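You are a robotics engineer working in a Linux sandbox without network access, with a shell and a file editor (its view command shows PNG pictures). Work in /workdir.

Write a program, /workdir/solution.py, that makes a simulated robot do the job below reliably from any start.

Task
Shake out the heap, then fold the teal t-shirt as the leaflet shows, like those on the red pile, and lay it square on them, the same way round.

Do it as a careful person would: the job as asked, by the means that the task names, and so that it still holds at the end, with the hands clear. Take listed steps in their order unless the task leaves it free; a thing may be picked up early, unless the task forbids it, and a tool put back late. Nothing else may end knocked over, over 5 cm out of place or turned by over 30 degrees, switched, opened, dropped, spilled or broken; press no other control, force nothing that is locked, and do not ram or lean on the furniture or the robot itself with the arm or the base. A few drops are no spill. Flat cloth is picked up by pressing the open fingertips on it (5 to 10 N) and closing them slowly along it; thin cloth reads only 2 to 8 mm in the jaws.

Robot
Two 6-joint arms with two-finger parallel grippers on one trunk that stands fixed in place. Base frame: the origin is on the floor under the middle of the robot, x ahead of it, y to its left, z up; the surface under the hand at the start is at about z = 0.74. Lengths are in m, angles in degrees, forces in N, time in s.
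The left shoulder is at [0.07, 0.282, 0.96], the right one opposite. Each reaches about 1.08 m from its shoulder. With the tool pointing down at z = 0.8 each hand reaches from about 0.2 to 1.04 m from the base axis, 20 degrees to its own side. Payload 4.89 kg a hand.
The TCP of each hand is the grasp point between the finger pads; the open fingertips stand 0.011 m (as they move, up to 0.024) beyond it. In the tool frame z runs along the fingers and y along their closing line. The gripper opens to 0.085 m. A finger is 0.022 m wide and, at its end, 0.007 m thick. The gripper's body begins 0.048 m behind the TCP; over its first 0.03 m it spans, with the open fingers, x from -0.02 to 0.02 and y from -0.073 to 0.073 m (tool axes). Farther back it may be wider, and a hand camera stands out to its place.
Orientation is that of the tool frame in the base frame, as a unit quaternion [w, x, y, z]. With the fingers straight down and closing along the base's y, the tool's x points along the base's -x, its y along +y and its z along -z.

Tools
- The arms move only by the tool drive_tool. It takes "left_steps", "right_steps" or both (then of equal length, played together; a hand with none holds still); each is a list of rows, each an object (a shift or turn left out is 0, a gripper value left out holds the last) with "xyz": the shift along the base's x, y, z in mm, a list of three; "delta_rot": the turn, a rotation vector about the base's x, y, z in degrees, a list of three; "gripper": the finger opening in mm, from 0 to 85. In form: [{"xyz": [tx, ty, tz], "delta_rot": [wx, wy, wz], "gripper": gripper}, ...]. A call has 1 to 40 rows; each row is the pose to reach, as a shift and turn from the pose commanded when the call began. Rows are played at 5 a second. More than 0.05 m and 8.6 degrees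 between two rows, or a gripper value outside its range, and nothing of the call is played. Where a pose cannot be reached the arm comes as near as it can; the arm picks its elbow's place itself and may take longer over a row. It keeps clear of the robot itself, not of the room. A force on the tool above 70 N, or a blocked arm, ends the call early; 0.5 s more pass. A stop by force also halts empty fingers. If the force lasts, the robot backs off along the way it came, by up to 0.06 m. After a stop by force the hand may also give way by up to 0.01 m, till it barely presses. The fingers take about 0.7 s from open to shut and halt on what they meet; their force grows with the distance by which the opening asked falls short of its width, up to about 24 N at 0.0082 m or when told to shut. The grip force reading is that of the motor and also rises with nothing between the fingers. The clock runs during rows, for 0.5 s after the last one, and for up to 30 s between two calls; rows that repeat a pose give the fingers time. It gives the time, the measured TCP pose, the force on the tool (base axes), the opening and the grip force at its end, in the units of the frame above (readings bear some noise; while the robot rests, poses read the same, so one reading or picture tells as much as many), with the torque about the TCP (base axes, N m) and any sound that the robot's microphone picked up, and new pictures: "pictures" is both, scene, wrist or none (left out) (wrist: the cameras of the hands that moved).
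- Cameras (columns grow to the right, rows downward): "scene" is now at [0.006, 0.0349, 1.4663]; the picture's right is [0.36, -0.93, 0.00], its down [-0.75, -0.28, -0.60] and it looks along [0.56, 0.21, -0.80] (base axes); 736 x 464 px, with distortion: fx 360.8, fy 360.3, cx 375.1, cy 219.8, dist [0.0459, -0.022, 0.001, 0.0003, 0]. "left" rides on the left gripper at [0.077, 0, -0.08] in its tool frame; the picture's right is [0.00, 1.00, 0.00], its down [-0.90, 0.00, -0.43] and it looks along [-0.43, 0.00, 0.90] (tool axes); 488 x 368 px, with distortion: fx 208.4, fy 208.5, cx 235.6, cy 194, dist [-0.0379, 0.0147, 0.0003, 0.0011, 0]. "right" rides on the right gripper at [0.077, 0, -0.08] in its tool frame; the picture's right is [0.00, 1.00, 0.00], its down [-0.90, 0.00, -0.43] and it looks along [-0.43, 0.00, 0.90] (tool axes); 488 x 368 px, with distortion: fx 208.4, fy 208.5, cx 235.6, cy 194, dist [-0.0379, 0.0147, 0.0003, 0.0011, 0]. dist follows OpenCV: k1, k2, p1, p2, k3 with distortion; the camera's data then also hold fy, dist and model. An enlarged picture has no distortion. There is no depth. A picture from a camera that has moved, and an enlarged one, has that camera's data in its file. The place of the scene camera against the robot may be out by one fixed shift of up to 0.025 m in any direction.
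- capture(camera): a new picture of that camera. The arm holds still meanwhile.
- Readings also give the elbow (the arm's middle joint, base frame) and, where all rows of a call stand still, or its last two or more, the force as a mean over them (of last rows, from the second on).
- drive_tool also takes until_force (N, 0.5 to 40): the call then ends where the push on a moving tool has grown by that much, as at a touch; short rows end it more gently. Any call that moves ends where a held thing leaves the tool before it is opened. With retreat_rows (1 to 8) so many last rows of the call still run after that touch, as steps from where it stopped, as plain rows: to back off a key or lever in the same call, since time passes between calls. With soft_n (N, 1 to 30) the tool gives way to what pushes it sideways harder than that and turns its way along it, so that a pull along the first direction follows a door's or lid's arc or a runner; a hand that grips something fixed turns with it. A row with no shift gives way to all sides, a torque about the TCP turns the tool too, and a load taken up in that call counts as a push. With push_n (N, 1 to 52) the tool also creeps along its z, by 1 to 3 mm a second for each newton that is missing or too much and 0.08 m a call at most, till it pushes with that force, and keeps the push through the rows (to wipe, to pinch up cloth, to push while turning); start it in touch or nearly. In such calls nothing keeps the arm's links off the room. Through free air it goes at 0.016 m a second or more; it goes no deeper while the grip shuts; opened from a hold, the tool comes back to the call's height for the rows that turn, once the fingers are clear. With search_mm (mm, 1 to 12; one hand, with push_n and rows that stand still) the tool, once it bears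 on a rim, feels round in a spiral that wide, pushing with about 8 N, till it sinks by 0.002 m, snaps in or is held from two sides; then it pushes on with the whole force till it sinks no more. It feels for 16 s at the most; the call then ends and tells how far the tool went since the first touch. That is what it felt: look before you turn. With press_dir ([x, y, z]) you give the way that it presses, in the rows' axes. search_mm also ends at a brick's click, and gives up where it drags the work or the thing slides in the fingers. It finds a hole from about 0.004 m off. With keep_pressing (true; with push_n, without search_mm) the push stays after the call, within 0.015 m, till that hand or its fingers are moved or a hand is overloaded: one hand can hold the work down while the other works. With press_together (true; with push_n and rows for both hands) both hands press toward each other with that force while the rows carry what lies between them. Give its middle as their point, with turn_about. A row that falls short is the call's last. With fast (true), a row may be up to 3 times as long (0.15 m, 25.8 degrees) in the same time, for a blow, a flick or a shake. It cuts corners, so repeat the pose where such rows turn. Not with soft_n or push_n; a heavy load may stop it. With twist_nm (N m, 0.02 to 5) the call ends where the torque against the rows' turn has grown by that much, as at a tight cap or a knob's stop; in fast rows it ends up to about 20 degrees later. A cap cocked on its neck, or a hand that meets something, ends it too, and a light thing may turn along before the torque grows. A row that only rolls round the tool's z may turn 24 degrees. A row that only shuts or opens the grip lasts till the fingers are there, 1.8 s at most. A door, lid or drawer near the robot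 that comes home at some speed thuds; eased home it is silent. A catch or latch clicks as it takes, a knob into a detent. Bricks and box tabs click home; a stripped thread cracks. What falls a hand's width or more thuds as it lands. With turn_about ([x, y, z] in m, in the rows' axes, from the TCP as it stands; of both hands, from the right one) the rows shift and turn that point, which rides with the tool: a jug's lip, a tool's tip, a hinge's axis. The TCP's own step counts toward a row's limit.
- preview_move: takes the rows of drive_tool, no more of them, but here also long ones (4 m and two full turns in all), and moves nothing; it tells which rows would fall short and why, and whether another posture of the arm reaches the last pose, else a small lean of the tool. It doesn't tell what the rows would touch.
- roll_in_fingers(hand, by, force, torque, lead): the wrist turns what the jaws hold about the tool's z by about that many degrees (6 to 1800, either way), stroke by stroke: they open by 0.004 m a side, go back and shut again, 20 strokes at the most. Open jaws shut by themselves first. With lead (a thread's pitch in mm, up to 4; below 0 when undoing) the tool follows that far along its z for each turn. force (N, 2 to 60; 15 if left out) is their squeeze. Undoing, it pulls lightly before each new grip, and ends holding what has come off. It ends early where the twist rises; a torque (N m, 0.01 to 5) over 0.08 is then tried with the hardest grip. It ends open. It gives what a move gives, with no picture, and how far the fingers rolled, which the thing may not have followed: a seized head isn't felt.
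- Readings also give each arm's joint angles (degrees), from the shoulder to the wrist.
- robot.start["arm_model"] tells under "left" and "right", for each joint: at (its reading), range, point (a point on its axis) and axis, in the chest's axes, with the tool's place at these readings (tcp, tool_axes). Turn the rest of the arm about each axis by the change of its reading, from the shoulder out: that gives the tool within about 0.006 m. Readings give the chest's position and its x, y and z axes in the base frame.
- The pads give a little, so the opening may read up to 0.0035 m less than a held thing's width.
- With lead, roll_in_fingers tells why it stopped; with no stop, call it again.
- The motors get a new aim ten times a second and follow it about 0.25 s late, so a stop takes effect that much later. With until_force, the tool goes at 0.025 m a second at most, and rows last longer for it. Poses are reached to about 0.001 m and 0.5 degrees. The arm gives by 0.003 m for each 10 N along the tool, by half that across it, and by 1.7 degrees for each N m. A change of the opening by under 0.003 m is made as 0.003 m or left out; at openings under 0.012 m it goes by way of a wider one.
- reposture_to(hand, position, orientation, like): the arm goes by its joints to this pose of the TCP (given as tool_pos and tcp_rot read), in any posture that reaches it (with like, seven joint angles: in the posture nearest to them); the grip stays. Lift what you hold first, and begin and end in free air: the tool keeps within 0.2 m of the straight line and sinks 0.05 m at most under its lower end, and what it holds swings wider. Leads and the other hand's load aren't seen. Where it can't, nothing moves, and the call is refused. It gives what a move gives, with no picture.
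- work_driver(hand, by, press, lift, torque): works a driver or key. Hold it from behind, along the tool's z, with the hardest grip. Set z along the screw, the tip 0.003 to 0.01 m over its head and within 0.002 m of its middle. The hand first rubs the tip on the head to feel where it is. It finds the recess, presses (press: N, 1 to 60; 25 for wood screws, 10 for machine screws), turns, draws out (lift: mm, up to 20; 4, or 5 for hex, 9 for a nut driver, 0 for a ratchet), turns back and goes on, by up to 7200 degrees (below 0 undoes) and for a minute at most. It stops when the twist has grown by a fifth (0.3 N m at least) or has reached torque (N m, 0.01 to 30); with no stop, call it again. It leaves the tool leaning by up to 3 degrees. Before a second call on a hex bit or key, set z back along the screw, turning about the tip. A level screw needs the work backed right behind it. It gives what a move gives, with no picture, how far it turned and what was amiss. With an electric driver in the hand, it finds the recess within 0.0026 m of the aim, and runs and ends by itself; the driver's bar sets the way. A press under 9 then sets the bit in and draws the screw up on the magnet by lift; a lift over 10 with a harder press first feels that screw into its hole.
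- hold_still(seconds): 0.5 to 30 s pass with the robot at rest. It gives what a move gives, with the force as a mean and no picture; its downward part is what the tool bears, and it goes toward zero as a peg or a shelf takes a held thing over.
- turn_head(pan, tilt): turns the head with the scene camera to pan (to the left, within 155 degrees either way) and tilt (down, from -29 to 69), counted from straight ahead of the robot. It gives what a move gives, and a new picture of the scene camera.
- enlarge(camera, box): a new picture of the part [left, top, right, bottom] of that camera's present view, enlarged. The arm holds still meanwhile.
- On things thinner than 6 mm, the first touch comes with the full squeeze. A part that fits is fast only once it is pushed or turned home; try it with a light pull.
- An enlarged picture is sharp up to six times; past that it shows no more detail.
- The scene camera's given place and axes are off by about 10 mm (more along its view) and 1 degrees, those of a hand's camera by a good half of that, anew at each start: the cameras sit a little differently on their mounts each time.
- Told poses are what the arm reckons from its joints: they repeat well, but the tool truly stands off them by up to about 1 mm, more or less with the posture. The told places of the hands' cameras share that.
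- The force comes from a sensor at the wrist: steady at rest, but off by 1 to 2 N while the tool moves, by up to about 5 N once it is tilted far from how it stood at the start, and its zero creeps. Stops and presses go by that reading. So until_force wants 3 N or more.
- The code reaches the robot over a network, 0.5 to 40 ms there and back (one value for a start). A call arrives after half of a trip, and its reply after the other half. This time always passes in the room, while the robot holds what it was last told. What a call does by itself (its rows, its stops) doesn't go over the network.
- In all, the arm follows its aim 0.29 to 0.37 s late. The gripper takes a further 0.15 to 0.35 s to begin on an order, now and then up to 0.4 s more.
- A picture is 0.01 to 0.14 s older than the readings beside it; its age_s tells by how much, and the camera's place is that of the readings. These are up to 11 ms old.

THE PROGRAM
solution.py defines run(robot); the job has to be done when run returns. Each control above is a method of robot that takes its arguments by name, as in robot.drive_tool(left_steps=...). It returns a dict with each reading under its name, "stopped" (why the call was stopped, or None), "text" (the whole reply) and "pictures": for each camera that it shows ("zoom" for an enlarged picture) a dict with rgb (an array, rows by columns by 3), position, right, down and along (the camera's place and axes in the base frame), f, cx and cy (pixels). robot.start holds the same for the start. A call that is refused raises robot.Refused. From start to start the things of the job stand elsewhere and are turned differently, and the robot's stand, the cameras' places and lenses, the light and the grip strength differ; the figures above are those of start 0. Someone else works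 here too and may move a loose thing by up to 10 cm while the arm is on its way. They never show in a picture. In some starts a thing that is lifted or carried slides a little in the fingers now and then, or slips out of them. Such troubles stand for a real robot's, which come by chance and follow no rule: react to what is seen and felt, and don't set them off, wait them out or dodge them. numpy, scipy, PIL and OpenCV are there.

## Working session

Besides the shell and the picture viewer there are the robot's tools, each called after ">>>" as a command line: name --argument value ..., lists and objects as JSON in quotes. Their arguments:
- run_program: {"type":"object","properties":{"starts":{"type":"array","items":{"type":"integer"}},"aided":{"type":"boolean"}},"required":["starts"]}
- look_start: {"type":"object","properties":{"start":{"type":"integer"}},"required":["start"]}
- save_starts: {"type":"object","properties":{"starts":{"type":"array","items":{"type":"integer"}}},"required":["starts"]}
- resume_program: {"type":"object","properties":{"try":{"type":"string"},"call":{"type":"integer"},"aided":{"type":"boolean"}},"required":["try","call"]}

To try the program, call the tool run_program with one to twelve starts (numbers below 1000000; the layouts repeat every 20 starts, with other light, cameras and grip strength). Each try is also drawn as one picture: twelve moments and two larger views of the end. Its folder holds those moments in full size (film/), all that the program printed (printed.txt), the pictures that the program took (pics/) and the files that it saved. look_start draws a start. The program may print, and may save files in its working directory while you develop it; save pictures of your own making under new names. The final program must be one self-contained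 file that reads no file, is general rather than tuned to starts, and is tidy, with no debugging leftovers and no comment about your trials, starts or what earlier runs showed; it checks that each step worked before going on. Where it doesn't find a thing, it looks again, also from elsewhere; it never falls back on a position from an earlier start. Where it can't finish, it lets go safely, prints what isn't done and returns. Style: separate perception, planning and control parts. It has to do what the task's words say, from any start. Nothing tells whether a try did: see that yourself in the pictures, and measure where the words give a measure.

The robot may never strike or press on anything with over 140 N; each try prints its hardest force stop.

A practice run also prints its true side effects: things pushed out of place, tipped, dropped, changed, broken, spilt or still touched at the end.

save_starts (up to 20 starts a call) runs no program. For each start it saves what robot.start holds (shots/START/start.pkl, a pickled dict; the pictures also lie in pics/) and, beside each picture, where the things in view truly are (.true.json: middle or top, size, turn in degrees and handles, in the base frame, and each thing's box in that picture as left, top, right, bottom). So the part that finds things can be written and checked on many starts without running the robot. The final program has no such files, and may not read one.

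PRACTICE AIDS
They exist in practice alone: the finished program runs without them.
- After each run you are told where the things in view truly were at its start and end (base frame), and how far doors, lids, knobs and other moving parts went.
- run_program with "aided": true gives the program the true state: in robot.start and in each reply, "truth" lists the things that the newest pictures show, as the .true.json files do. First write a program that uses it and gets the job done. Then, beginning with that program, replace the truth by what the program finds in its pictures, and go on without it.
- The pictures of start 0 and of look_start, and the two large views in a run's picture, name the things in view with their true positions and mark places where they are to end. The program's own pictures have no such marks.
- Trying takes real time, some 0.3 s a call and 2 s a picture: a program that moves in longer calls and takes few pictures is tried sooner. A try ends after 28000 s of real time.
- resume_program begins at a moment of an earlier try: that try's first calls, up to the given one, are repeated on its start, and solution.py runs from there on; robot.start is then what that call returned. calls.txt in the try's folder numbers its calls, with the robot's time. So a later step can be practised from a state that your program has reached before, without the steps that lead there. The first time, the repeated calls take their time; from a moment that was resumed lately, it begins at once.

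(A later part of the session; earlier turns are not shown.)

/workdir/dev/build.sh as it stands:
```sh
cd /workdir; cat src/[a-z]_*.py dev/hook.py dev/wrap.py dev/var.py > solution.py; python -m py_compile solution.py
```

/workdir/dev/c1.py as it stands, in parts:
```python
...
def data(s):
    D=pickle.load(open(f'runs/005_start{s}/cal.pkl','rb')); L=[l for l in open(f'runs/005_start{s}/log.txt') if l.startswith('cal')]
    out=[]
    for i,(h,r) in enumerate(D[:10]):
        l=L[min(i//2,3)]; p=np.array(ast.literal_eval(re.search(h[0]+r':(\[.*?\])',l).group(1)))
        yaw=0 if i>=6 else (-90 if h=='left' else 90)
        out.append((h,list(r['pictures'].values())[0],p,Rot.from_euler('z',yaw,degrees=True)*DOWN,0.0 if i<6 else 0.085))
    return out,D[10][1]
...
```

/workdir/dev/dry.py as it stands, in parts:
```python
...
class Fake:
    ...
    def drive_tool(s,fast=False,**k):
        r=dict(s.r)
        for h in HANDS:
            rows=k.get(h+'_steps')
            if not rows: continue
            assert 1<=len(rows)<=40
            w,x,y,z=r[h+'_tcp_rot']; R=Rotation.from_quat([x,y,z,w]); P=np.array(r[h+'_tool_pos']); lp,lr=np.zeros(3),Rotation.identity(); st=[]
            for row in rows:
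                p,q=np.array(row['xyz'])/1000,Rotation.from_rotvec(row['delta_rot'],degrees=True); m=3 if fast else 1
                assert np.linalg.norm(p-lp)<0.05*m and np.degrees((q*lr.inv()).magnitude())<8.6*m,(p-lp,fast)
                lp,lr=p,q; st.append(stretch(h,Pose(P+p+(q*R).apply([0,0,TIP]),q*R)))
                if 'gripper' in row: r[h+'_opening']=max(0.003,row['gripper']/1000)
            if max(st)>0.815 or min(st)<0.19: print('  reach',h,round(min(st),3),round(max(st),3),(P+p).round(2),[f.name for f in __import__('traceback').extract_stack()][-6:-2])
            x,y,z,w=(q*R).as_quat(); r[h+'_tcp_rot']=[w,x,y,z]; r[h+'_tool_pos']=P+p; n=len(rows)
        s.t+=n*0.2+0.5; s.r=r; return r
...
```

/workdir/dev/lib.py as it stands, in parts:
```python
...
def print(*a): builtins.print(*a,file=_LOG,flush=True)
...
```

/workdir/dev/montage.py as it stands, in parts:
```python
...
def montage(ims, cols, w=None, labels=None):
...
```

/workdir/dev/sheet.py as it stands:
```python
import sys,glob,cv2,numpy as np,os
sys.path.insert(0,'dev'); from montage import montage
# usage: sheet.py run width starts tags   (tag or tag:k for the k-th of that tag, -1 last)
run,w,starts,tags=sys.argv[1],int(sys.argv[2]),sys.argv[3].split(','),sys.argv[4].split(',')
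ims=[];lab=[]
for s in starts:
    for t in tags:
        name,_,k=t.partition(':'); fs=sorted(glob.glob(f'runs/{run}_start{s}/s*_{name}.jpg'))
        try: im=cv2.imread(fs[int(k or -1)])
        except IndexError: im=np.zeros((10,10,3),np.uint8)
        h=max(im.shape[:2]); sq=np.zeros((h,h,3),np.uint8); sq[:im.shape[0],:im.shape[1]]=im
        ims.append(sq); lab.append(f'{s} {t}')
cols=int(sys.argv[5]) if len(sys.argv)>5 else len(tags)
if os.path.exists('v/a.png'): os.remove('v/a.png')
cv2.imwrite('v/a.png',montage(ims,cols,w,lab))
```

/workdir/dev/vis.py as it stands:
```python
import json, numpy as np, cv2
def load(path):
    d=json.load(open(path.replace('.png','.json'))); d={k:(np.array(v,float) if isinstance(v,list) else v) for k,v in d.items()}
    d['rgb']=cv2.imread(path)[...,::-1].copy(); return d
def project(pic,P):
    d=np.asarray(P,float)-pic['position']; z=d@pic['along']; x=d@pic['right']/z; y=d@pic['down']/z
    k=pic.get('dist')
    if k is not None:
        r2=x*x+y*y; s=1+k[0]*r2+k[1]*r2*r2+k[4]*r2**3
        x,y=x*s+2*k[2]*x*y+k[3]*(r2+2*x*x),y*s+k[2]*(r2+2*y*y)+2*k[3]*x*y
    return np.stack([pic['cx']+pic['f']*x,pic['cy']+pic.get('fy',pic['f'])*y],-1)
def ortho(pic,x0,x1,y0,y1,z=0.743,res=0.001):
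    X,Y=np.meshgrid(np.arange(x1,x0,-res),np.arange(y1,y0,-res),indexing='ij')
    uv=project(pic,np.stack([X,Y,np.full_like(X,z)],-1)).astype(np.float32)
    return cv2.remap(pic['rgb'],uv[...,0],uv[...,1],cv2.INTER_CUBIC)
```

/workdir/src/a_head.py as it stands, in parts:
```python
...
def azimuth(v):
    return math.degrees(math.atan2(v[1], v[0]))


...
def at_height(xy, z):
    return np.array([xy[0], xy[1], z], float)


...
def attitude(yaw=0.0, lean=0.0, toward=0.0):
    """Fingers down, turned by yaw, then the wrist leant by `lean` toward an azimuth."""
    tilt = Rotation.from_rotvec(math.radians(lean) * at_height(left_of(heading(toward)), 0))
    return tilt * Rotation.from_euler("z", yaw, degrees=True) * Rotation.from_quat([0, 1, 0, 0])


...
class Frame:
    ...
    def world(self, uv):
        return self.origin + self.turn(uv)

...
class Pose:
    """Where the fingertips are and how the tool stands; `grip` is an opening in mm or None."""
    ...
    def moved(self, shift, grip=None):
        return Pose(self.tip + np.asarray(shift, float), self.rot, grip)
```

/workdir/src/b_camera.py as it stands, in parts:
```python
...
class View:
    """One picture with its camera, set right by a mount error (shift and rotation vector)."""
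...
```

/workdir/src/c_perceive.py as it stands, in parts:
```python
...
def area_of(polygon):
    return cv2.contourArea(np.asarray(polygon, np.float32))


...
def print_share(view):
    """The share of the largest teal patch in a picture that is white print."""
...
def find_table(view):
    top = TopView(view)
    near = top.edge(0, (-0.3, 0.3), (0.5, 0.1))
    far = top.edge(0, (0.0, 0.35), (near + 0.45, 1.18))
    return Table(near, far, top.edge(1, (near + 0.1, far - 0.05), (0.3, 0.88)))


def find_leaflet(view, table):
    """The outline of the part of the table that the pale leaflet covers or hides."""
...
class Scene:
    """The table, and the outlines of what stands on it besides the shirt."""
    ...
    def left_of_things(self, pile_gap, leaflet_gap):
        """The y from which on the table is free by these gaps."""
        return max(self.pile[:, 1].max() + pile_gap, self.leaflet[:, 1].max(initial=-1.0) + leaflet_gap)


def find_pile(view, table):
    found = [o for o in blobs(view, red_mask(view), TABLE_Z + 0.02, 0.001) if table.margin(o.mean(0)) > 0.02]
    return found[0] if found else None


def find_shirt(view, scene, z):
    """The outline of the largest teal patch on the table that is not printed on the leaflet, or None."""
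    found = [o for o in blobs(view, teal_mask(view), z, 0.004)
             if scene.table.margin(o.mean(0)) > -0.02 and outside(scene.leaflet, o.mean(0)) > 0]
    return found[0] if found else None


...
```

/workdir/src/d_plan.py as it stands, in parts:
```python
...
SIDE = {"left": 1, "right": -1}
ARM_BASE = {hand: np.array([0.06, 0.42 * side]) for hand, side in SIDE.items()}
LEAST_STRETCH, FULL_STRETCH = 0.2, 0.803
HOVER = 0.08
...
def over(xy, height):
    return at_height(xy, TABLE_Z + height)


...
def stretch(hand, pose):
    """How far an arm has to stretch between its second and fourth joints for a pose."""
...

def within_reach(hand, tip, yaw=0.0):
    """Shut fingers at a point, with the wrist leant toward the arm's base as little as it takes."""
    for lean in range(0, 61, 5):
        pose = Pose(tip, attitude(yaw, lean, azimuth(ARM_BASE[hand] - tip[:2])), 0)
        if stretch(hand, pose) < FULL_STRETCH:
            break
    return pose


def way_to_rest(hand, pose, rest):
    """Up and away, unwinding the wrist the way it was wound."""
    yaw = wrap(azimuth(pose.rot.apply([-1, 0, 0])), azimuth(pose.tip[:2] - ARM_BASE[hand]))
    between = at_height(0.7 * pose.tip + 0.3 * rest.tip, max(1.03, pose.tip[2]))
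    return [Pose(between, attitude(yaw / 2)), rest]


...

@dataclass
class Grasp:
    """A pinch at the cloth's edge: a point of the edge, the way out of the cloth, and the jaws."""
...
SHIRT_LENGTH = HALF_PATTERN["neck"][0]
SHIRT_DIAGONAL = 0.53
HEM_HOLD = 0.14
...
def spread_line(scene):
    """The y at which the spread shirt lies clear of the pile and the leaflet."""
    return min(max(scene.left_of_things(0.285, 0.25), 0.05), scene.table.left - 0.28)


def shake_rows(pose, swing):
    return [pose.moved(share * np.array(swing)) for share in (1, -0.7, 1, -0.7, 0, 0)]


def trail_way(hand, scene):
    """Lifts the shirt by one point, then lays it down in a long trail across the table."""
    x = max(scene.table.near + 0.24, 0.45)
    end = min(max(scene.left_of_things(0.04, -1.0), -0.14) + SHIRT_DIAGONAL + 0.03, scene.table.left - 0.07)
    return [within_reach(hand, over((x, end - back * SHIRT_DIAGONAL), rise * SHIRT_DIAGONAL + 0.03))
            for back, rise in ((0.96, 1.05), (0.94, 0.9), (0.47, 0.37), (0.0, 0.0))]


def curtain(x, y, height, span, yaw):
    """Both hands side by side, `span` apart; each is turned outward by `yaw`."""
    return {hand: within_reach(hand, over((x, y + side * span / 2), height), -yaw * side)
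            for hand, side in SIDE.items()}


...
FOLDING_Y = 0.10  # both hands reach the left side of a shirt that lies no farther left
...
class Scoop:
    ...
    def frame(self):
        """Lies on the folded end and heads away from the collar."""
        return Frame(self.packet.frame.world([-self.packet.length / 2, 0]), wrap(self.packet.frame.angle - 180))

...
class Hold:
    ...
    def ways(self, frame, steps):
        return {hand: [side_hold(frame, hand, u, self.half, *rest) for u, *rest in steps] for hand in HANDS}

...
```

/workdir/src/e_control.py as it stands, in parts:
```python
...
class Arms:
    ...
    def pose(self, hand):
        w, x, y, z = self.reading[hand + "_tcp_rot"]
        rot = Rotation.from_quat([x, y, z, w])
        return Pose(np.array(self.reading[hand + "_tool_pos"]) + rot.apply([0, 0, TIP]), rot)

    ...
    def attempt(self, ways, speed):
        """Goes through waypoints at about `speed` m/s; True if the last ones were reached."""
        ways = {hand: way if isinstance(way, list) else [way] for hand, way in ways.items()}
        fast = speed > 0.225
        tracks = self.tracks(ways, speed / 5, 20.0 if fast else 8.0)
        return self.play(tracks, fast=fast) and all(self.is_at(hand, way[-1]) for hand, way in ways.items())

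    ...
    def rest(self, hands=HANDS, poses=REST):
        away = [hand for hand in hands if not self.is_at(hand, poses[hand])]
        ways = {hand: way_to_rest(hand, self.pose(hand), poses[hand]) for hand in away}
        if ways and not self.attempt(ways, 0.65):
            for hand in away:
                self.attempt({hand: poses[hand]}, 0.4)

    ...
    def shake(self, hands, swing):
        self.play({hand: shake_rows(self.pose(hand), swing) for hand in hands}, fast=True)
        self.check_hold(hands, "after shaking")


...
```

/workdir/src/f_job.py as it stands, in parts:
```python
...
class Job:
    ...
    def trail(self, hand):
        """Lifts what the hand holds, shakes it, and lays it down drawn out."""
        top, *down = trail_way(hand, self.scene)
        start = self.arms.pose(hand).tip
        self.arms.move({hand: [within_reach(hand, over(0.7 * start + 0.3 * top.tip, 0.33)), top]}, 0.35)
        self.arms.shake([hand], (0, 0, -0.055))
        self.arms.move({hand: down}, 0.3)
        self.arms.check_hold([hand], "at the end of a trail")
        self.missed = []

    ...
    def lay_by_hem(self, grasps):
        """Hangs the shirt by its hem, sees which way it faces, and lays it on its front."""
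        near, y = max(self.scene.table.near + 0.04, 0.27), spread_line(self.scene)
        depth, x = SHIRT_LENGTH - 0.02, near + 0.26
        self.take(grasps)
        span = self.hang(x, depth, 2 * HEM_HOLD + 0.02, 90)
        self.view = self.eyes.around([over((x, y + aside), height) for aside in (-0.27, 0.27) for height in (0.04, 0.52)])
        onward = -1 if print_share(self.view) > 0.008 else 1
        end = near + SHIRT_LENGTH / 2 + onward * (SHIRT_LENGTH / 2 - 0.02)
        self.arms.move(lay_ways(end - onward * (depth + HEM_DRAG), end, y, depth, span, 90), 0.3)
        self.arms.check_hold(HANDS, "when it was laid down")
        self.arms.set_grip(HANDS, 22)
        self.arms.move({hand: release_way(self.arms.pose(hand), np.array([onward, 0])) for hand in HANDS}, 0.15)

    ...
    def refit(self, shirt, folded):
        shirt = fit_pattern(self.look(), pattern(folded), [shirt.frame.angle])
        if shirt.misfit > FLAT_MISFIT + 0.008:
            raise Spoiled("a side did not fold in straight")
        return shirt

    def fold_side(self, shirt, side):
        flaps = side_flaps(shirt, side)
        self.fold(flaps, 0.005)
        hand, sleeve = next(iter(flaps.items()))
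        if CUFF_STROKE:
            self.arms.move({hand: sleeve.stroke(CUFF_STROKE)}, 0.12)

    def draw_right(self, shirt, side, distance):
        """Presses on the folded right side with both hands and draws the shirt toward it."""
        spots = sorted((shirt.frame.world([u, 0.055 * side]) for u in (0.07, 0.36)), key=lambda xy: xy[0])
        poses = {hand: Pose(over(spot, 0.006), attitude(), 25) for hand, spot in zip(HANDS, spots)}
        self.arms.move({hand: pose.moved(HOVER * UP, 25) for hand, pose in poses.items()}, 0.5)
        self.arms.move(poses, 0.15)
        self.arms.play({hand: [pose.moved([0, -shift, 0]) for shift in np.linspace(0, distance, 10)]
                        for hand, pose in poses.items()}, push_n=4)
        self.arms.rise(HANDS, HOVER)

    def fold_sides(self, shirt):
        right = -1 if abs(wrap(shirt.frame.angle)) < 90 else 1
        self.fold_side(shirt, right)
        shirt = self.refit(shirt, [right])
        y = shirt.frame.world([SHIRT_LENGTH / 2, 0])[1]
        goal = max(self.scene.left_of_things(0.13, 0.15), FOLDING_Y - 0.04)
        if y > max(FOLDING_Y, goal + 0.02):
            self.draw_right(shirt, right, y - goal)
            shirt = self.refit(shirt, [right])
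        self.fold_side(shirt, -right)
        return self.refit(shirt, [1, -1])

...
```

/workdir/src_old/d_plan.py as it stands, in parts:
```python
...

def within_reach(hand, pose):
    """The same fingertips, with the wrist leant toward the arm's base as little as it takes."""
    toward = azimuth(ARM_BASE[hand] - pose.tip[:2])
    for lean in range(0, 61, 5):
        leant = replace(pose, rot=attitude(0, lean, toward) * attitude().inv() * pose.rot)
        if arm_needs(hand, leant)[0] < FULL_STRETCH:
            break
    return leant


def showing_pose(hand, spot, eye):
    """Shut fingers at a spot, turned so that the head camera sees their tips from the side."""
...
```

```bash
cd /workdir && python - <<'E'
p='src/d_plan.py'; s=open(p).read()
s=s.replace("LEAST_STRETCH, FULL_STRETCH = 0.2, 0.803","LEAST_STRETCH, FULL_STRETCH = 0.14, 0.806")
a=s.index('def within_reach'); b=s.index('def way_to_rest')
s=s[:a]+'''def within_reach(hand, pose):
    """The same fingertips, with the wrist leant toward the arm's base as little as it takes."""
    toward = azimuth(ARM_BASE[hand] - pose.tip[:2])
    for lean in range(0, 61, 2):
        leant = replace(pose, rot=attitude(0, lean, toward) * attitude().inv() * pose.rot)
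        if stretch(hand, leant) < FULL_STRETCH:
            break
    return leant


'''+s[b:]
s=s.replace('''    return [within_reach(hand, over((x, end - back * SHIRT_DIAGONAL), rise * SHIRT_DIAGONAL + 0.03))
''','''    return [Pose(over((x, end - back * SHIRT_DIAGONAL), rise * SHIRT_DIAGONAL + 0.03), attitude())
''').replace("def trail_way(hand, scene)","def trail_way(scene)")
s=s.replace('''    return {hand: within_reach(hand, over((x, y + side * span / 2), height), -yaw * side)
            for hand, side in SIDE.items()}''','''    return {hand: Pose(over((x, y + side * span / 2), height), attitude(-yaw * side)) for hand, side in SIDE.items()}''')
s=s.replace('''def shake_rows(pose, swing):
    return [pose.moved(share * np.array(swing)) for share in (1, -0.7, 1, -0.7, 0, 0)]
''','''def near_end(scene):
    """The x at which the spread shirt begins."""
    return max(scene.table.near + 0.035, 0.29)


def hem_line(scene, onward):
    """The x at which the hem is let go after a lay away from the robot (onward 1) or toward it (-1)."""
    if onward > 0:
        return near_end(scene) + SHIRT_LENGTH - 0.02
    base_x, base_y = ARM_BASE["left"]
    clear_of_base = base_x + math.sqrt(max(0.0, 0.27 ** 2 - (base_y - spread_line(scene) - HEM_HOLD) ** 2))
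    return max(near_end(scene) + 0.02, clear_of_base + 0.045)


def shake_rows(hand, pose, swing):
    return [within_reach(hand, pose.moved(share * np.array(swing))) for share in (1, -0.7, 1, -0.7, 0, 0)]
''')
s=s.replace('''@dataclass
class Flap:''','''def folding_shift(shirt, scene):
    """How the shirt has to be drawn, once its right side is folded in, for both hands to reach the rest."""
    x, y = shirt.frame.world([SHIRT_LENGTH / 2, 0])
    goal = max(scene.left_of_things(0.13, 0.15), FOLDING_Y - 0.04)
    if y < max(FOLDING_Y, goal + 0.02):
        return None
    return np.array([min(0.0, near_end(scene) + SHIRT_LENGTH / 2 - x), goal - y])


@dataclass
class Flap:''')
open(p,'w').write(s)
p='src/e_control.py'; s=open(p).read()
s=s.replace('''        ways = {hand: way if isinstance(way, list) else [way] for hand, way in ways.items()}
''','''        ways = {hand: [within_reach(hand, pose) for pose in (way if isinstance(way, list) else [way])]
                for hand, way in ways.items()}
''').replace("shake_rows(self.pose(hand), swing)","shake_rows(hand, self.pose(hand), swing)")
open(p,'w').write(s)
p='src/f_job.py'; s=open(p).read()
s=s.replace("trail_way(hand, self.scene)","trail_way(self.scene)").replace("[within_reach(hand, over(0.7 * start + 0.3 * top.tip, 0.33)), top]","[Pose(over(0.7 * start + 0.3 * top.tip, 0.33), attitude()), top]")
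s=s.replace('''        near, y = max(self.scene.table.near + 0.04, 0.27), spread_line(self.scene)
        depth, x = SHIRT_LENGTH - 0.02, near + 0.26
''','''        x, y, depth = near_end(self.scene) + 0.22, spread_line(self.scene), SHIRT_LENGTH - 0.02
''').replace("        end = near + SHIRT_LENGTH / 2 + onward * (SHIRT_LENGTH / 2 - 0.02)\n","        end = hem_line(self.scene, onward)\n")
s=s.replace("def draw_right(self, shirt, side, distance)","def draw_right(self, shirt, side, shift)").replace("[pose.moved([0, -shift, 0]) for shift in np.linspace(0, distance, 10)]","[pose.moved(at_height(share * shift, 0)) for share in np.linspace(0, 1, 10)]")
a=s.index("        y = shirt.frame.world([SHIRT_LENGTH / 2, 0])[1]"); b=s.index("            shirt = self.refit(shirt, [right])\n        self.fold_side(shirt, -right)")
s=s[:a]+'''        shift = folding_shift(shirt, self.scene)
        if shift is not None:
            self.draw_right(shirt, right, shift)
'''+s[b:]
open(p,'w').write(s)
E
sed -i 's/min(st)<0.19/min(st)<0.14/' dev/dry.py; python dev/dry.py 2>&1 | grep -v look; sh dev/build.sh
```

```text
case 0.18 0.16999999999999998 Frame(origin=array([0.27, 0.17]), angle=0)
done 177.0999999999999
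case 0.28 0.19408940065762942 Frame(origin=array([0.768    , 0.1940894]), angle=180)
done 172.89999999999992
case 0.2 0.05 Frame(origin=array([0.27, 0.05]), angle=0)
done 172.19999999999996
case 0.3 0.10999999999999999 Frame(origin=array([0.788, 0.11 ]), angle=180)
done 174.29999999999995
```

```bash
cd /workdir && cat > dev/t4.py <<'E'
import sys,glob,time; sys.path.insert(0,'dev')
exec(''.join(open(f).read() for f in sorted(glob.glob('src/[abc]_*.py'))))
from vis import load
np.set_printoptions(precision=3,suppress=True)
for d in sorted(glob.glob('runs/008_*')):
    v=View(load(sorted(glob.glob(d+'/pics/*scene*.png'))[-1])); t0=time.time(); T=find_table(v); L=find_leaflet(v,T); P=find_pile(v,T); S=Scene(T,L,P); o=find_shirt(v,S,0.743)
    zs=sorted(glob.glob(d+'/pics/*zoom*.png'))[6:]
    print(d[-7:],'%.2f %.2f %.2f'%(T.near,T.far,T.left),'leaf %.2f'%L[:,1].max(),'pile %.2f %.3f'%(P[:,1].max(),area_of(P)),'%.3f'%area_of(o),'%.1fs'%(time.time()-t0),np.array([print_share(View(load(f))) for f in zs+sorted(glob.glob(d+'/pics/*right*.png'))[-1:]]))
E
python dev/t4.py
```

```text
_start0 0.27 1.00 0.62 leaf -0.15 pile -0.11 0.043 0.032 0.1s [0.011 0.033 0.07  0.002 0.001 0.006 0.    0.    0.001 0.001]
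start10 0.21 0.89 0.56 leaf -0.17 pile -0.23 0.036 0.155 0.1s [0.    0.    0.    0.    0.    0.    0.    0.    0.016 0.027 0.116 0.   ]
start11 0.19 0.90 0.62 leaf -0.08 pile -0.12 0.040 0.036 0.1s [0.    0.    0.    0.    0.006 0.059 0.005 0.002 0.041 0.001 0.021]
start12 0.21 0.91 0.54 leaf -0.19 pile -0.32 0.041 0.160 0.1s [0.    0.    0.    0.    0.    0.    0.    0.    0.    0.02  0.012 0.116
 0.   ]
start13 0.22 0.93 0.62 leaf -0.08 pile -0.22 0.040 0.164 0.1s [0.    0.    0.    0.    0.    0.    0.    0.    0.085 0.019 0.087 0.   ]
start16 0.22 0.94 0.57 leaf -0.19 pile -0.27 0.042 0.161 0.1s [0.    0.    0.    0.    0.    0.    0.    0.077 0.1   0.09  0.102]
start17 0.24 0.97 0.60 leaf -0.16 pile -0.27 0.043 0.167 0.1s [0. 0. 0. 0. 0. 0. 0. 0.]
_start2 0.20 0.90 0.60 leaf -0.15 pile -0.20 0.037 0.034 0.1s [0.    0.038 0.    0.044 0.    0.034 0.035 0.014 0.    0.001]
_start3 0.19 0.90 0.59 leaf -0.16 pile -0.26 0.030 0.166 0.1s [0.    0.    0.    0.    0.    0.    0.    0.122 0.191 0.105 0.   ]
_start5 0.22 0.94 0.63 leaf -0.12 pile -0.26 0.041 0.164 0.1s [0.    0.    0.    0.    0.    0.    0.    0.119 0.101 0.105 0.   ]
_start6 0.22 0.92 0.49 leaf -0.18 pile -0.41 0.039 0.162 0.1s [0.    0.    0.    0.    0.    0.    0.    0.    0.034 0.099 0.013 0.   ]
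_start7 0.28 0.98 0.42 leaf -0.33 pile -0.30 0.037 0.029 0.1s [0.006 0.005 0.037 0.001 0.048 0.001 0.036 0.    0.013 0.    0.   ]
```

>>> run_program --starts '[3,5,10,12,13,16,0,2,4,7,9,11]' --aided true

```text
start 3: the program ran to its end; ended at 118 s after 76 calls; force stops 0; side effects: none; picture: runs/009_start3/film.png
truly, at the start (base frame, m): teal t-shirt middle [0.46, 0.047, 0.742], its own corners (two of the hem, then the upper outer ends) [[0.23, -0.121, 0.742], [0.227, 0.212, 0.742], [0.573, 0.3, 0.743], [0.577, -0.205, 0.743]], the middle of its top edge [0.663, 0.048, 0.742], 100% lying open; t-shirt leaflet middle [0.771, -0.389, 0.873], turned -95.0 degrees; folded red t-shirt middle [0.354, -0.37, 0.771], turned -94.0 degrees; folded red t-shirt middle [0.364, -0.371, 0.75], turned -96.0 degrees
truly, at the end (base frame, m): teal t-shirt middle [0.447, 0.073, 0.766], its own corners (two of the hem, then the upper outer ends) [[0.51, 0.09, 0.77], [0.503, 0.038, 0.76], [0.471, 0.103, 0.753], [0.44, 0.046, 0.766]], the middle of its top edge [0.499, 0.063, 0.778], 17% lying open
Not done: the shirt does not lie neatly on the pile (a hand did not get where it had to go).

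start 5: the program ran to its end; ended at 130 s after 82 calls; force stops 0; side effects: none; picture: runs/009_start5/film.png
truly, at the start (base frame, m): teal t-shirt middle [0.455, 0.058, 0.742], its own corners (two of the hem, then the upper outer ends) [[0.22, -0.104, 0.742], [0.227, 0.229, 0.742], [0.575, 0.308, 0.743], [0.565, -0.197, 0.743]], the middle of its top edge [0.658, 0.054, 0.742], 100% lying open; t-shirt leaflet middle [0.766, -0.338, 0.873], turned -95.0 degrees; folded red t-shirt middle [0.46, -0.363, 0.771], turned -87.0 degrees; folded red t-shirt middle [0.471, -0.357, 0.75], turned -90.0 degrees
truly, at the end (base frame, m): teal t-shirt middle [0.459, -0.361, 0.798], its own corners (two of the hem, then the upper outer ends) [[0.554, -0.321, 0.794], [0.559, -0.391, 0.79], [0.444, -0.334, 0.789], [0.437, -0.4, 0.805]], the middle of its top edge [0.55, -0.355, 0.804], 23% lying open
Not done: the shirt does not lie neatly on the pile (the shirt lies 31 mm off the pile's edges).

start 10: the program ran to its end; ended at 129 s after 79 calls; force stops 0; side effects: none; picture: runs/009_start10/film.png
truly, at the start (base frame, m): teal t-shirt middle [0.459, 0.037, 0.742], its own corners (two of the hem, then the upper outer ends) [[0.228, -0.13, 0.742], [0.227, 0.203, 0.742], [0.573, 0.29, 0.743], [0.575, -0.215, 0.743]], the middle of its top edge [0.662, 0.038, 0.742], 100% lying open; t-shirt leaflet middle [0.768, -0.398, 0.873], turned -89.0 degrees; folded red t-shirt middle [0.364, -0.341, 0.771], turned -95.0 degrees; folded red t-shirt middle [0.374, -0.343, 0.75], turned -98.0 degrees
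truly, at the end (base frame, m): teal t-shirt middle [0.356, -0.342, 0.799], its own corners (two of the hem, then the upper outer ends) [[0.455, -0.315, 0.791], [0.451, -0.39, 0.792], [0.369, -0.326, 0.79], [0.348, -0.369, 0.799]], the middle of its top edge [0.448, -0.343, 0.796], 24% lying open

start 12: the program ran to its end; ended at 134 s after 82 calls; force stops 0; side effects: none; picture: runs/009_start12/film.png
truly, at the start (base frame, m): teal t-shirt middle [0.455, 0.024, 0.742], its own corners (two of the hem, then the upper outer ends) [[0.225, -0.144, 0.742], [0.222, 0.189, 0.742], [0.568, 0.277, 0.743], [0.572, -0.228, 0.743]], the middle of its top edge [0.658, 0.025, 0.742], 100% lying open; t-shirt leaflet middle [0.771, -0.385, 0.873], turned -85.0 degrees; folded red t-shirt middle [0.448, -0.404, 0.771], turned -91.0 degrees; folded red t-shirt middle [0.458, -0.402, 0.75], turned -93.0 degrees
truly, at the end (base frame, m): teal t-shirt middle [0.437, -0.404, 0.799], its own corners (two of the hem, then the upper outer ends) [[0.532, -0.373, 0.792], [0.519, -0.452, 0.792], [0.421, -0.37, 0.79], [0.434, -0.442, 0.796]], the middle of its top edge [0.527, -0.396, 0.806], 23% lying open
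Not done: the shirt does not lie neatly on the pile (the shirt lies 32 mm off the pile's edges).

start 13: the program ran to its end; ended at 127 s after 76 calls; force stops 0; side effects: none; picture: runs/009_start13/film.png
truly, at the start (base frame, m): teal t-shirt middle [0.461, 0.057, 0.742], its own corners (two of the hem, then the upper outer ends) [[0.23, -0.111, 0.742], [0.229, 0.222, 0.742], [0.575, 0.31, 0.743], [0.577, -0.195, 0.743]], the middle of its top edge [0.664, 0.058, 0.742], 100% lying open; t-shirt leaflet middle [0.797, -0.307, 0.873], turned -89.0 degrees; folded red t-shirt middle [0.389, -0.342, 0.771], turned -70.0 degrees; folded red t-shirt middle [0.397, -0.333, 0.75], turned -73.0 degrees
truly, at the end (base frame, m): teal t-shirt middle [0.445, 0.149, 0.763], its own corners (two of the hem, then the upper outer ends) [[0.506, 0.183, 0.761], [0.513, 0.14, 0.776], [0.443, 0.176, 0.754], [0.437, 0.119, 0.759]], the middle of its top edge [0.388, 0.126, 0.768], 19% lying open
Not done: the shirt does not lie neatly on the pile (a hand did not get where it had to go).

start 16: the program ran to its end; ended at 120 s after 81 calls; force stops 0; side effects: none; picture: runs/009_start16/film.png
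truly, at the start (base frame, m): teal t-shirt middle [0.462, 0.057, 0.742], its own corners (two of the hem, then the upper outer ends) [[0.229, -0.107, 0.742], [0.232, 0.226, 0.742], [0.58, 0.308, 0.743], [0.574, -0.197, 0.743]], the middle of its top edge [0.665, 0.055, 0.742], 100% lying open; t-shirt leaflet middle [0.757, -0.397, 0.873], turned -94.0 degrees; folded red t-shirt middle [0.453, -0.395, 0.771], turned -65.0 degrees; folded red t-shirt middle [0.46, -0.389, 0.75], turned -68.0 degrees
truly, at the end (base frame, m): teal t-shirt middle [0.449, -0.404, 0.798], its own corners (two of the hem, then the upper outer ends) [[0.522, -0.34, 0.799], [0.539, -0.422, 0.793], [0.443, -0.367, 0.79], [0.453, -0.438, 0.804]], the middle of its top edge [0.534, -0.354, 0.787], 24% lying open

start 0: the program ran to its end; ended at 151 s after 92 calls; force stops 0; side effects: shirt is still touched; picture: runs/009_start0/film.png
truly, at the start (base frame, m): teal t-shirt middle [0.455, 0.301, 0.772], its own corners (two of the hem, then the upper outer ends) [[0.534, 0.305, 0.741], [0.462, 0.296, 0.741], [0.406, 0.399, 0.741], [0.51, 0.224, 0.741]], the middle of its top edge [0.371, 0.323, 0.745], 20% lying open; folded red t-shirt middle [0.479, -0.232, 0.771], turned -60.0 degrees; folded red t-shirt middle [0.485, -0.228, 0.75], turned -63.0 degrees; t-shirt leaflet middle [0.818, -0.356, 0.873], turned -94.0 degrees
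truly, at the end (base frame, m): teal t-shirt middle [0.571, 0.156, 1.044], its own corners (two of the hem, then the upper outer ends) [[0.565, 0.14, 0.901], [0.554, 0.277, 0.829], [0.571, 0.371, 1.148], [0.554, -0.003, 1.135]], the middle of its top edge [0.601, 0.157, 1.046], 18% lying open

start 2: the program ran to its end; ended at 151 s after 96 calls; force stops 0; side effects: none; picture: runs/009_start2/film.png
truly, at the start (base frame, m): teal t-shirt middle [0.411, 0.269, 0.772], its own corners (two of the hem, then the upper outer ends) [[0.332, 0.265, 0.741], [0.404, 0.274, 0.741], [0.46, 0.171, 0.741], [0.356, 0.346, 0.741]], the middle of its top edge [0.495, 0.247, 0.745], 20% lying open; t-shirt leaflet middle [0.726, -0.397, 0.873], turned -93.0 degrees; folded red t-shirt middle [0.378, -0.339, 0.771], turned -79.0 degrees; folded red t-shirt middle [0.388, -0.327, 0.75], turned -82.0 degrees
truly, at the end (base frame, m): teal t-shirt middle [0.526, 0.06, 0.745], its own corners (two of the hem, then the upper outer ends) [[0.737, 0.228, 0.742], [0.739, -0.088, 0.742], [0.438, -0.092, 0.741], [0.424, 0.202, 0.741]], the middle of its top edge [0.328, 0.051, 0.743], 91% lying open; t-shirt leaflet middle [0.726, -0.397, 0.873], turned -93.0 degrees

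start 4: the program ran to its end; ended at 151 s after 97 calls; force stops 0; side effects: none; picture: runs/009_start4/film.png
truly, at the start (base frame, m): teal t-shirt middle [0.461, 0.319, 0.772], its own corners (two of the hem, then the upper outer ends) [[0.382, 0.315, 0.741], [0.454, 0.324, 0.741], [0.51, 0.221, 0.741], [0.406, 0.396, 0.741]], the middle of its top edge [0.545, 0.297, 0.745], 20% lying open; folded red t-shirt middle [0.452, -0.239, 0.771], turned -59.0 degrees; folded red t-shirt middle [0.457, -0.234, 0.75], turned -62.0 degrees; t-shirt leaflet middle [0.812, -0.312, 0.873], turned -87.0 degrees
truly, at the end (base frame, m): teal t-shirt middle [0.531, 0.172, 0.745], its own corners (two of the hem, then the upper outer ends) [[0.735, 0.334, 0.745], [0.732, 0.028, 0.742], [0.454, 0.004, 0.741], [0.459, 0.327, 0.741]], the middle of its top edge [0.332, 0.174, 0.742], 89% lying open

start 7: the program ran to its end; ended at 152 s after 99 calls; force stops 0; side effects: shirt is still touched; picture: runs/009_start7/film.png
truly, at the start (base frame, m): teal t-shirt middle [0.505, 0.151, 0.772], its own corners (two of the hem, then the upper outer ends) [[0.584, 0.156, 0.741], [0.512, 0.147, 0.741], [0.456, 0.249, 0.741], [0.56, 0.074, 0.741]], the middle of its top edge [0.421, 0.173, 0.745], 20% lying open; t-shirt leaflet middle [0.761, -0.515, 0.873], turned -93.0 degrees; folded red t-shirt middle [0.479, -0.402, 0.771], turned -113.0 degrees; folded red t-shirt middle [0.488, -0.397, 0.75], turned -116.0 degrees
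truly, at the end (base frame, m): teal t-shirt middle [0.514, 0.334, 0.761], its own corners (two of the hem, then the upper outer ends) [[0.588, 0.256, 0.768], [0.52, 0.291, 0.767], [0.57, 0.346, 0.762], [0.543, 0.374, 0.762]], the middle of its top edge [0.534, 0.38, 0.768], 17% lying open

start 9: the program ran to its end; ended at 155 s after 91 calls; force stops 0; side effects: shirt is still touched; picture: runs/009_start9/film.png
truly, at the start (base frame, m): teal t-shirt middle [0.455, 0.201, 0.772], its own corners (two of the hem, then the upper outer ends) [[0.534, 0.205, 0.741], [0.462, 0.196, 0.741], [0.406, 0.299, 0.741], [0.51, 0.124, 0.741]], the middle of its top edge [0.371, 0.223, 0.745], 20% lying open; t-shirt leaflet middle [0.756, -0.419, 0.873], turned -74.0 degrees; folded red t-shirt middle [0.43, -0.471, 0.771], turned -117.0 degrees; folded red t-shirt middle [0.439, -0.467, 0.75], turned -120.0 degrees
truly, at the end (base frame, m): teal t-shirt middle [0.37, 0.051, 0.758], its own corners (two of the hem, then the upper outer ends) [[0.381, -0.051, 0.772], [0.362, 0.131, 0.783], [0.374, -0.066, 0.746], [0.394, 0.093, 0.743]], the middle of its top edge [0.402, 0.076, 0.772], 18% lying open

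start 11: the program ran to its end; ended at 153 s after 94 calls; force stops 0; side effects: shirt is still touched; picture: runs/009_start11/film.png
truly, at the start (base frame, m): teal t-shirt middle [0.411, 0.319, 0.772], its own corners (two of the hem, then the upper outer ends) [[0.332, 0.315, 0.741], [0.404, 0.324, 0.741], [0.46, 0.221, 0.741], [0.356, 0.396, 0.741]], the middle of its top edge [0.495, 0.297, 0.745], 20% lying open; t-shirt leaflet middle [0.731, -0.302, 0.873], turned -81.0 degrees; folded red t-shirt middle [0.41, -0.237, 0.771], turned -108.0 degrees; folded red t-shirt middle [0.419, -0.235, 0.75], turned -110.0 degrees
truly, at the end (base frame, m): teal t-shirt middle [0.526, 0.164, 0.746], its own corners (two of the hem, then the upper outer ends) [[0.724, 0.323, 0.758], [0.728, 0.015, 0.758], [0.43, 0.013, 0.741], [0.426, 0.308, 0.741]], the middle of its top edge [0.329, 0.165, 0.742], 89% lying open; t-shirt leaflet middle [0.733, -0.305, 0.873], turned -81.0 degrees; folded red t-shirt middle [0.419, -0.235, 0.75], turned -110.0 degrees; folded red t-shirt middle [0.41, -0.237, 0.771], turned -108.0 degrees
```

```bash
cd /workdir; grep -E "!!|>>.*(reach|block)|Hold\(|Traceback|Error" runs/009_*/log.txt | sed 's/runs.009_//; s/\/log.txt//' | sed -E 's/F\[[^]]*\]//g' | cut -c1-330 | head -50; python dev/sheet.py 009 280 3,5,10,12,13,16 side:0,side:1,packet,twist,held,end,endhead 7
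```

```text
start10:   (Frame(origin=array([0.674, 0.042]), angle=np.float64(5.0)), Hold(half=np.float64(0.0652183098753161), depth=np.float64(0.16921977151951834)))
start12:   (Frame(origin=array([0.671, 0.036]), angle=np.float64(2.0)), Hold(half=np.float64(0.06153847899783514), depth=np.float64(0.15849917245889245)))
start12:!! inspect the shirt lies 32 mm off the pile's edges
start13:  #63 drive t=101.5 r=1074 l[0.485, 0.171, 0.79]  o40.0 g0.1 r[0.509, -0.052, 0.78]  o40.3 g0.1 >> left hand out of reach, approached as far as the arm can: row 2 (row 2: joint 6 at its end (1 is at the shoulder); short by 0.009 m and 1.0 degrees)
start13:   (Frame(origin=array([0.669, 0.078]), angle=np.float64(6.060000000000059)), Hold(half=np.float64(0.07064555442362967), depth=np.float64(0.16476046552697196)))
start13:  #71 drive t=116.2 r=1328 l[0.269, -0.281, 0.996]  o5.6 g38.8 r[0.322, -0.459, 0.995]  o5.6 g38.9 >> left hand out of reach, approached as far as the arm can: row 13 (row 13: the arm would meet the other arm; short by 0.012 m and 0.0 degrees)
start13:  #72 drive t=117.2 r=1342 l[0.268, -0.282, 0.992]  o5.6 g38.9 r[0.323, -0.459, 0.978]  o5.6 g39.1 >> left hand out of reach, approached as far as the arm can: row 1 (row 1: the arm would meet the other arm; short by 0.015 m and 0.0 degrees)
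start16:   (Frame(origin=array([0.668, 0.039]), angle=np.float64(3.0)), Hold(half=np.float64(0.05522720210466542), depth=np.float64(0.17092381845384125)))
start3:   (Frame(origin=array([0.677, 0.04 ]), angle=np.float64(4.0)), Hold(half=np.float64(0.057082999251632856), depth=np.float64(0.15732853100358157)))
start3:  #71 drive t=108.0 r=1252 l[0.268, -0.287, 0.991]  o6.0 g35.9 r[0.256, -0.434, 0.991]  o6.7 g35.6 >> left hand out of reach, approached as far as the arm can: row 12 (row 12: the arm would meet the other arm; short by 0.005 m and 0.0 degrees) the right upper arm leant on something, up to 6 N
start3:  #72 drive t=108.8 r=1274 l[0.267, -0.288, 0.988]  o6.0 g35.2 r[0.256, -0.435, 0.973]  o6.7 g35.9 >> left hand out of reach, approached as far as the arm can: row 1 (row 1: the arm would meet the other arm; short by 0.016 m and 0.0 degrees) the right upper arm leant on something, up to 6 N
start5:   (Frame(origin=array([0.67 , 0.038]), angle=np.float64(-0.9599999999999227)), Hold(half=np.float64(0.05520241888041215), depth=np.float64(0.1580474996250868)))
start5:!! inspect the shirt lies 31 mm off the pile's edges
start7:!! find_two_ends the shirt was not in the fingers after a pinch
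start7:!! find_two_ends the shirt was not in the fingers after a pinch
```

View /workdir/v/a.png

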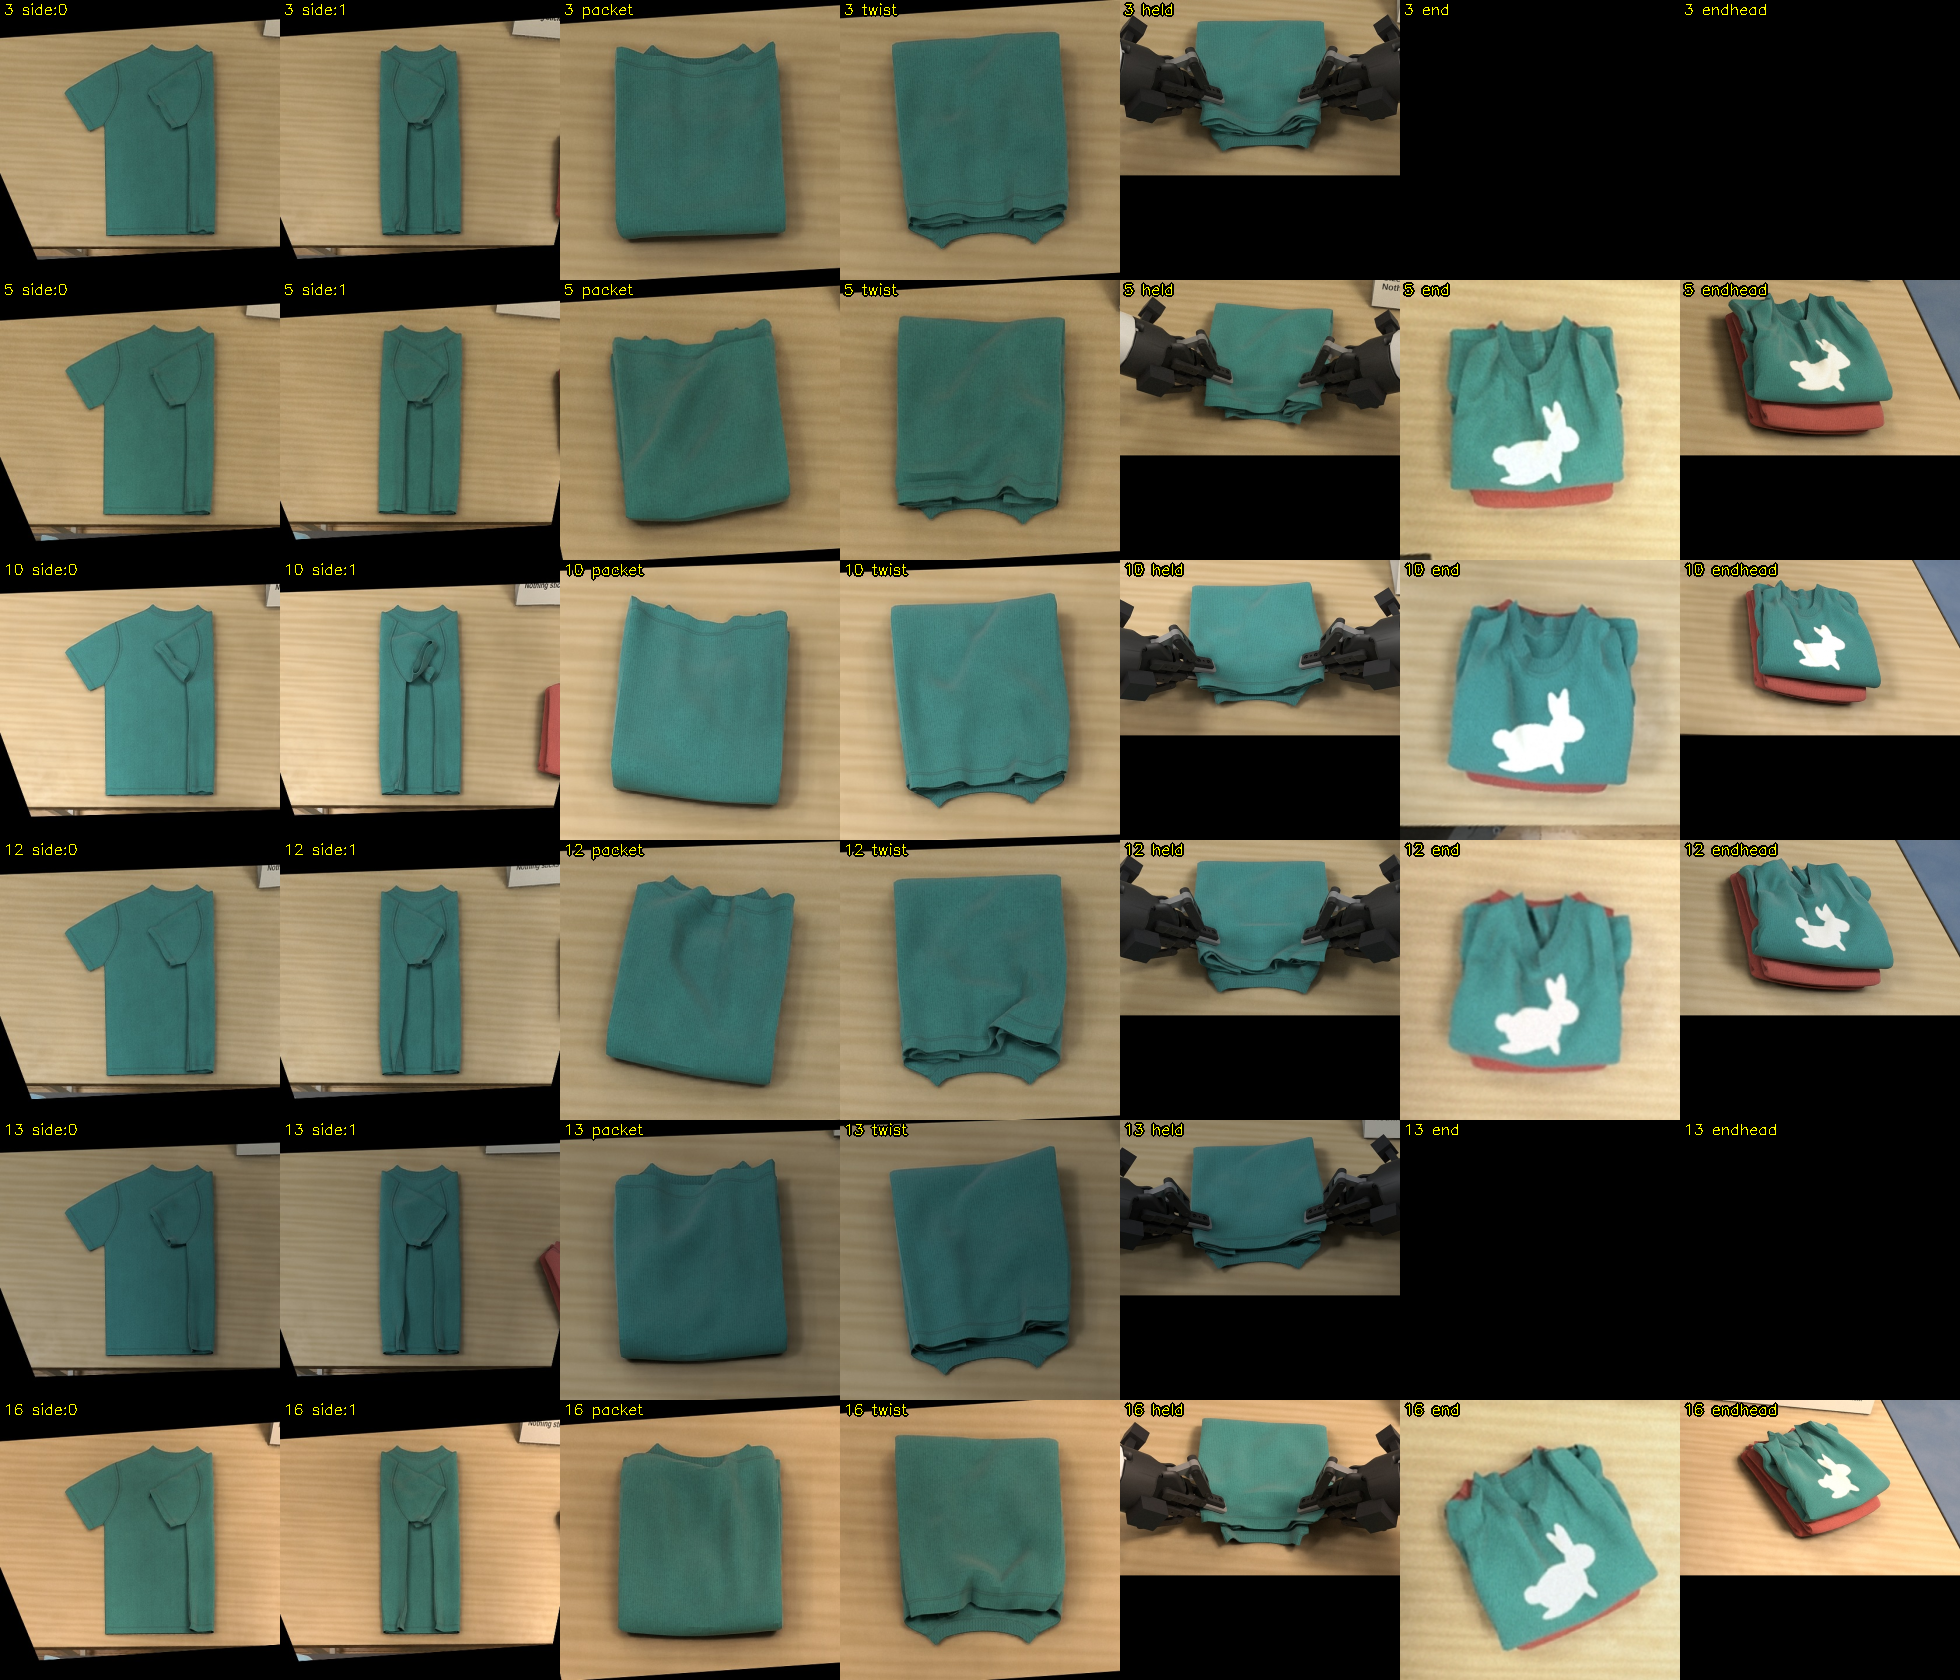

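```bash
cd /workdir && cat > dev/all.py <<'E'
import sys,glob,cv2,numpy as np,os
sys.path.insert(0,'dev'); from montage import montage
# usage: all.py run width starts cols [skip tags]
run,w,starts,cols=sys.argv[1],int(sys.argv[2]),sys.argv[3].split(','),int(sys.argv[4]); skip=sys.argv[5].split(',') if len(sys.argv)>5 else []
ims=[];lab=[]
for s in starts:
    for f in sorted(glob.glob(f'runs/{run}_start{s}/s[0-9]*_*.jpg')):
        t=os.path.basename(f)[1:-4]
        if t.split('_')[1] in skip: continue
        im=cv2.imread(f); h=max(im.shape[:2]); sq=np.zeros((h,h,3),np.uint8); sq[:im.shape[0],:im.shape[1]]=im
        ims.append(sq); lab.append(f'{s} {t}')
    while len(ims)%cols: ims.append(np.zeros((10,10,3),np.uint8)); lab.append('')
cv2.imwrite('v/a.png',montage(ims,cols,w,lab))
E
python dev/all.py 009 170 0,2,4,7,9,11 12 curtain
```

```text
(no output)
```

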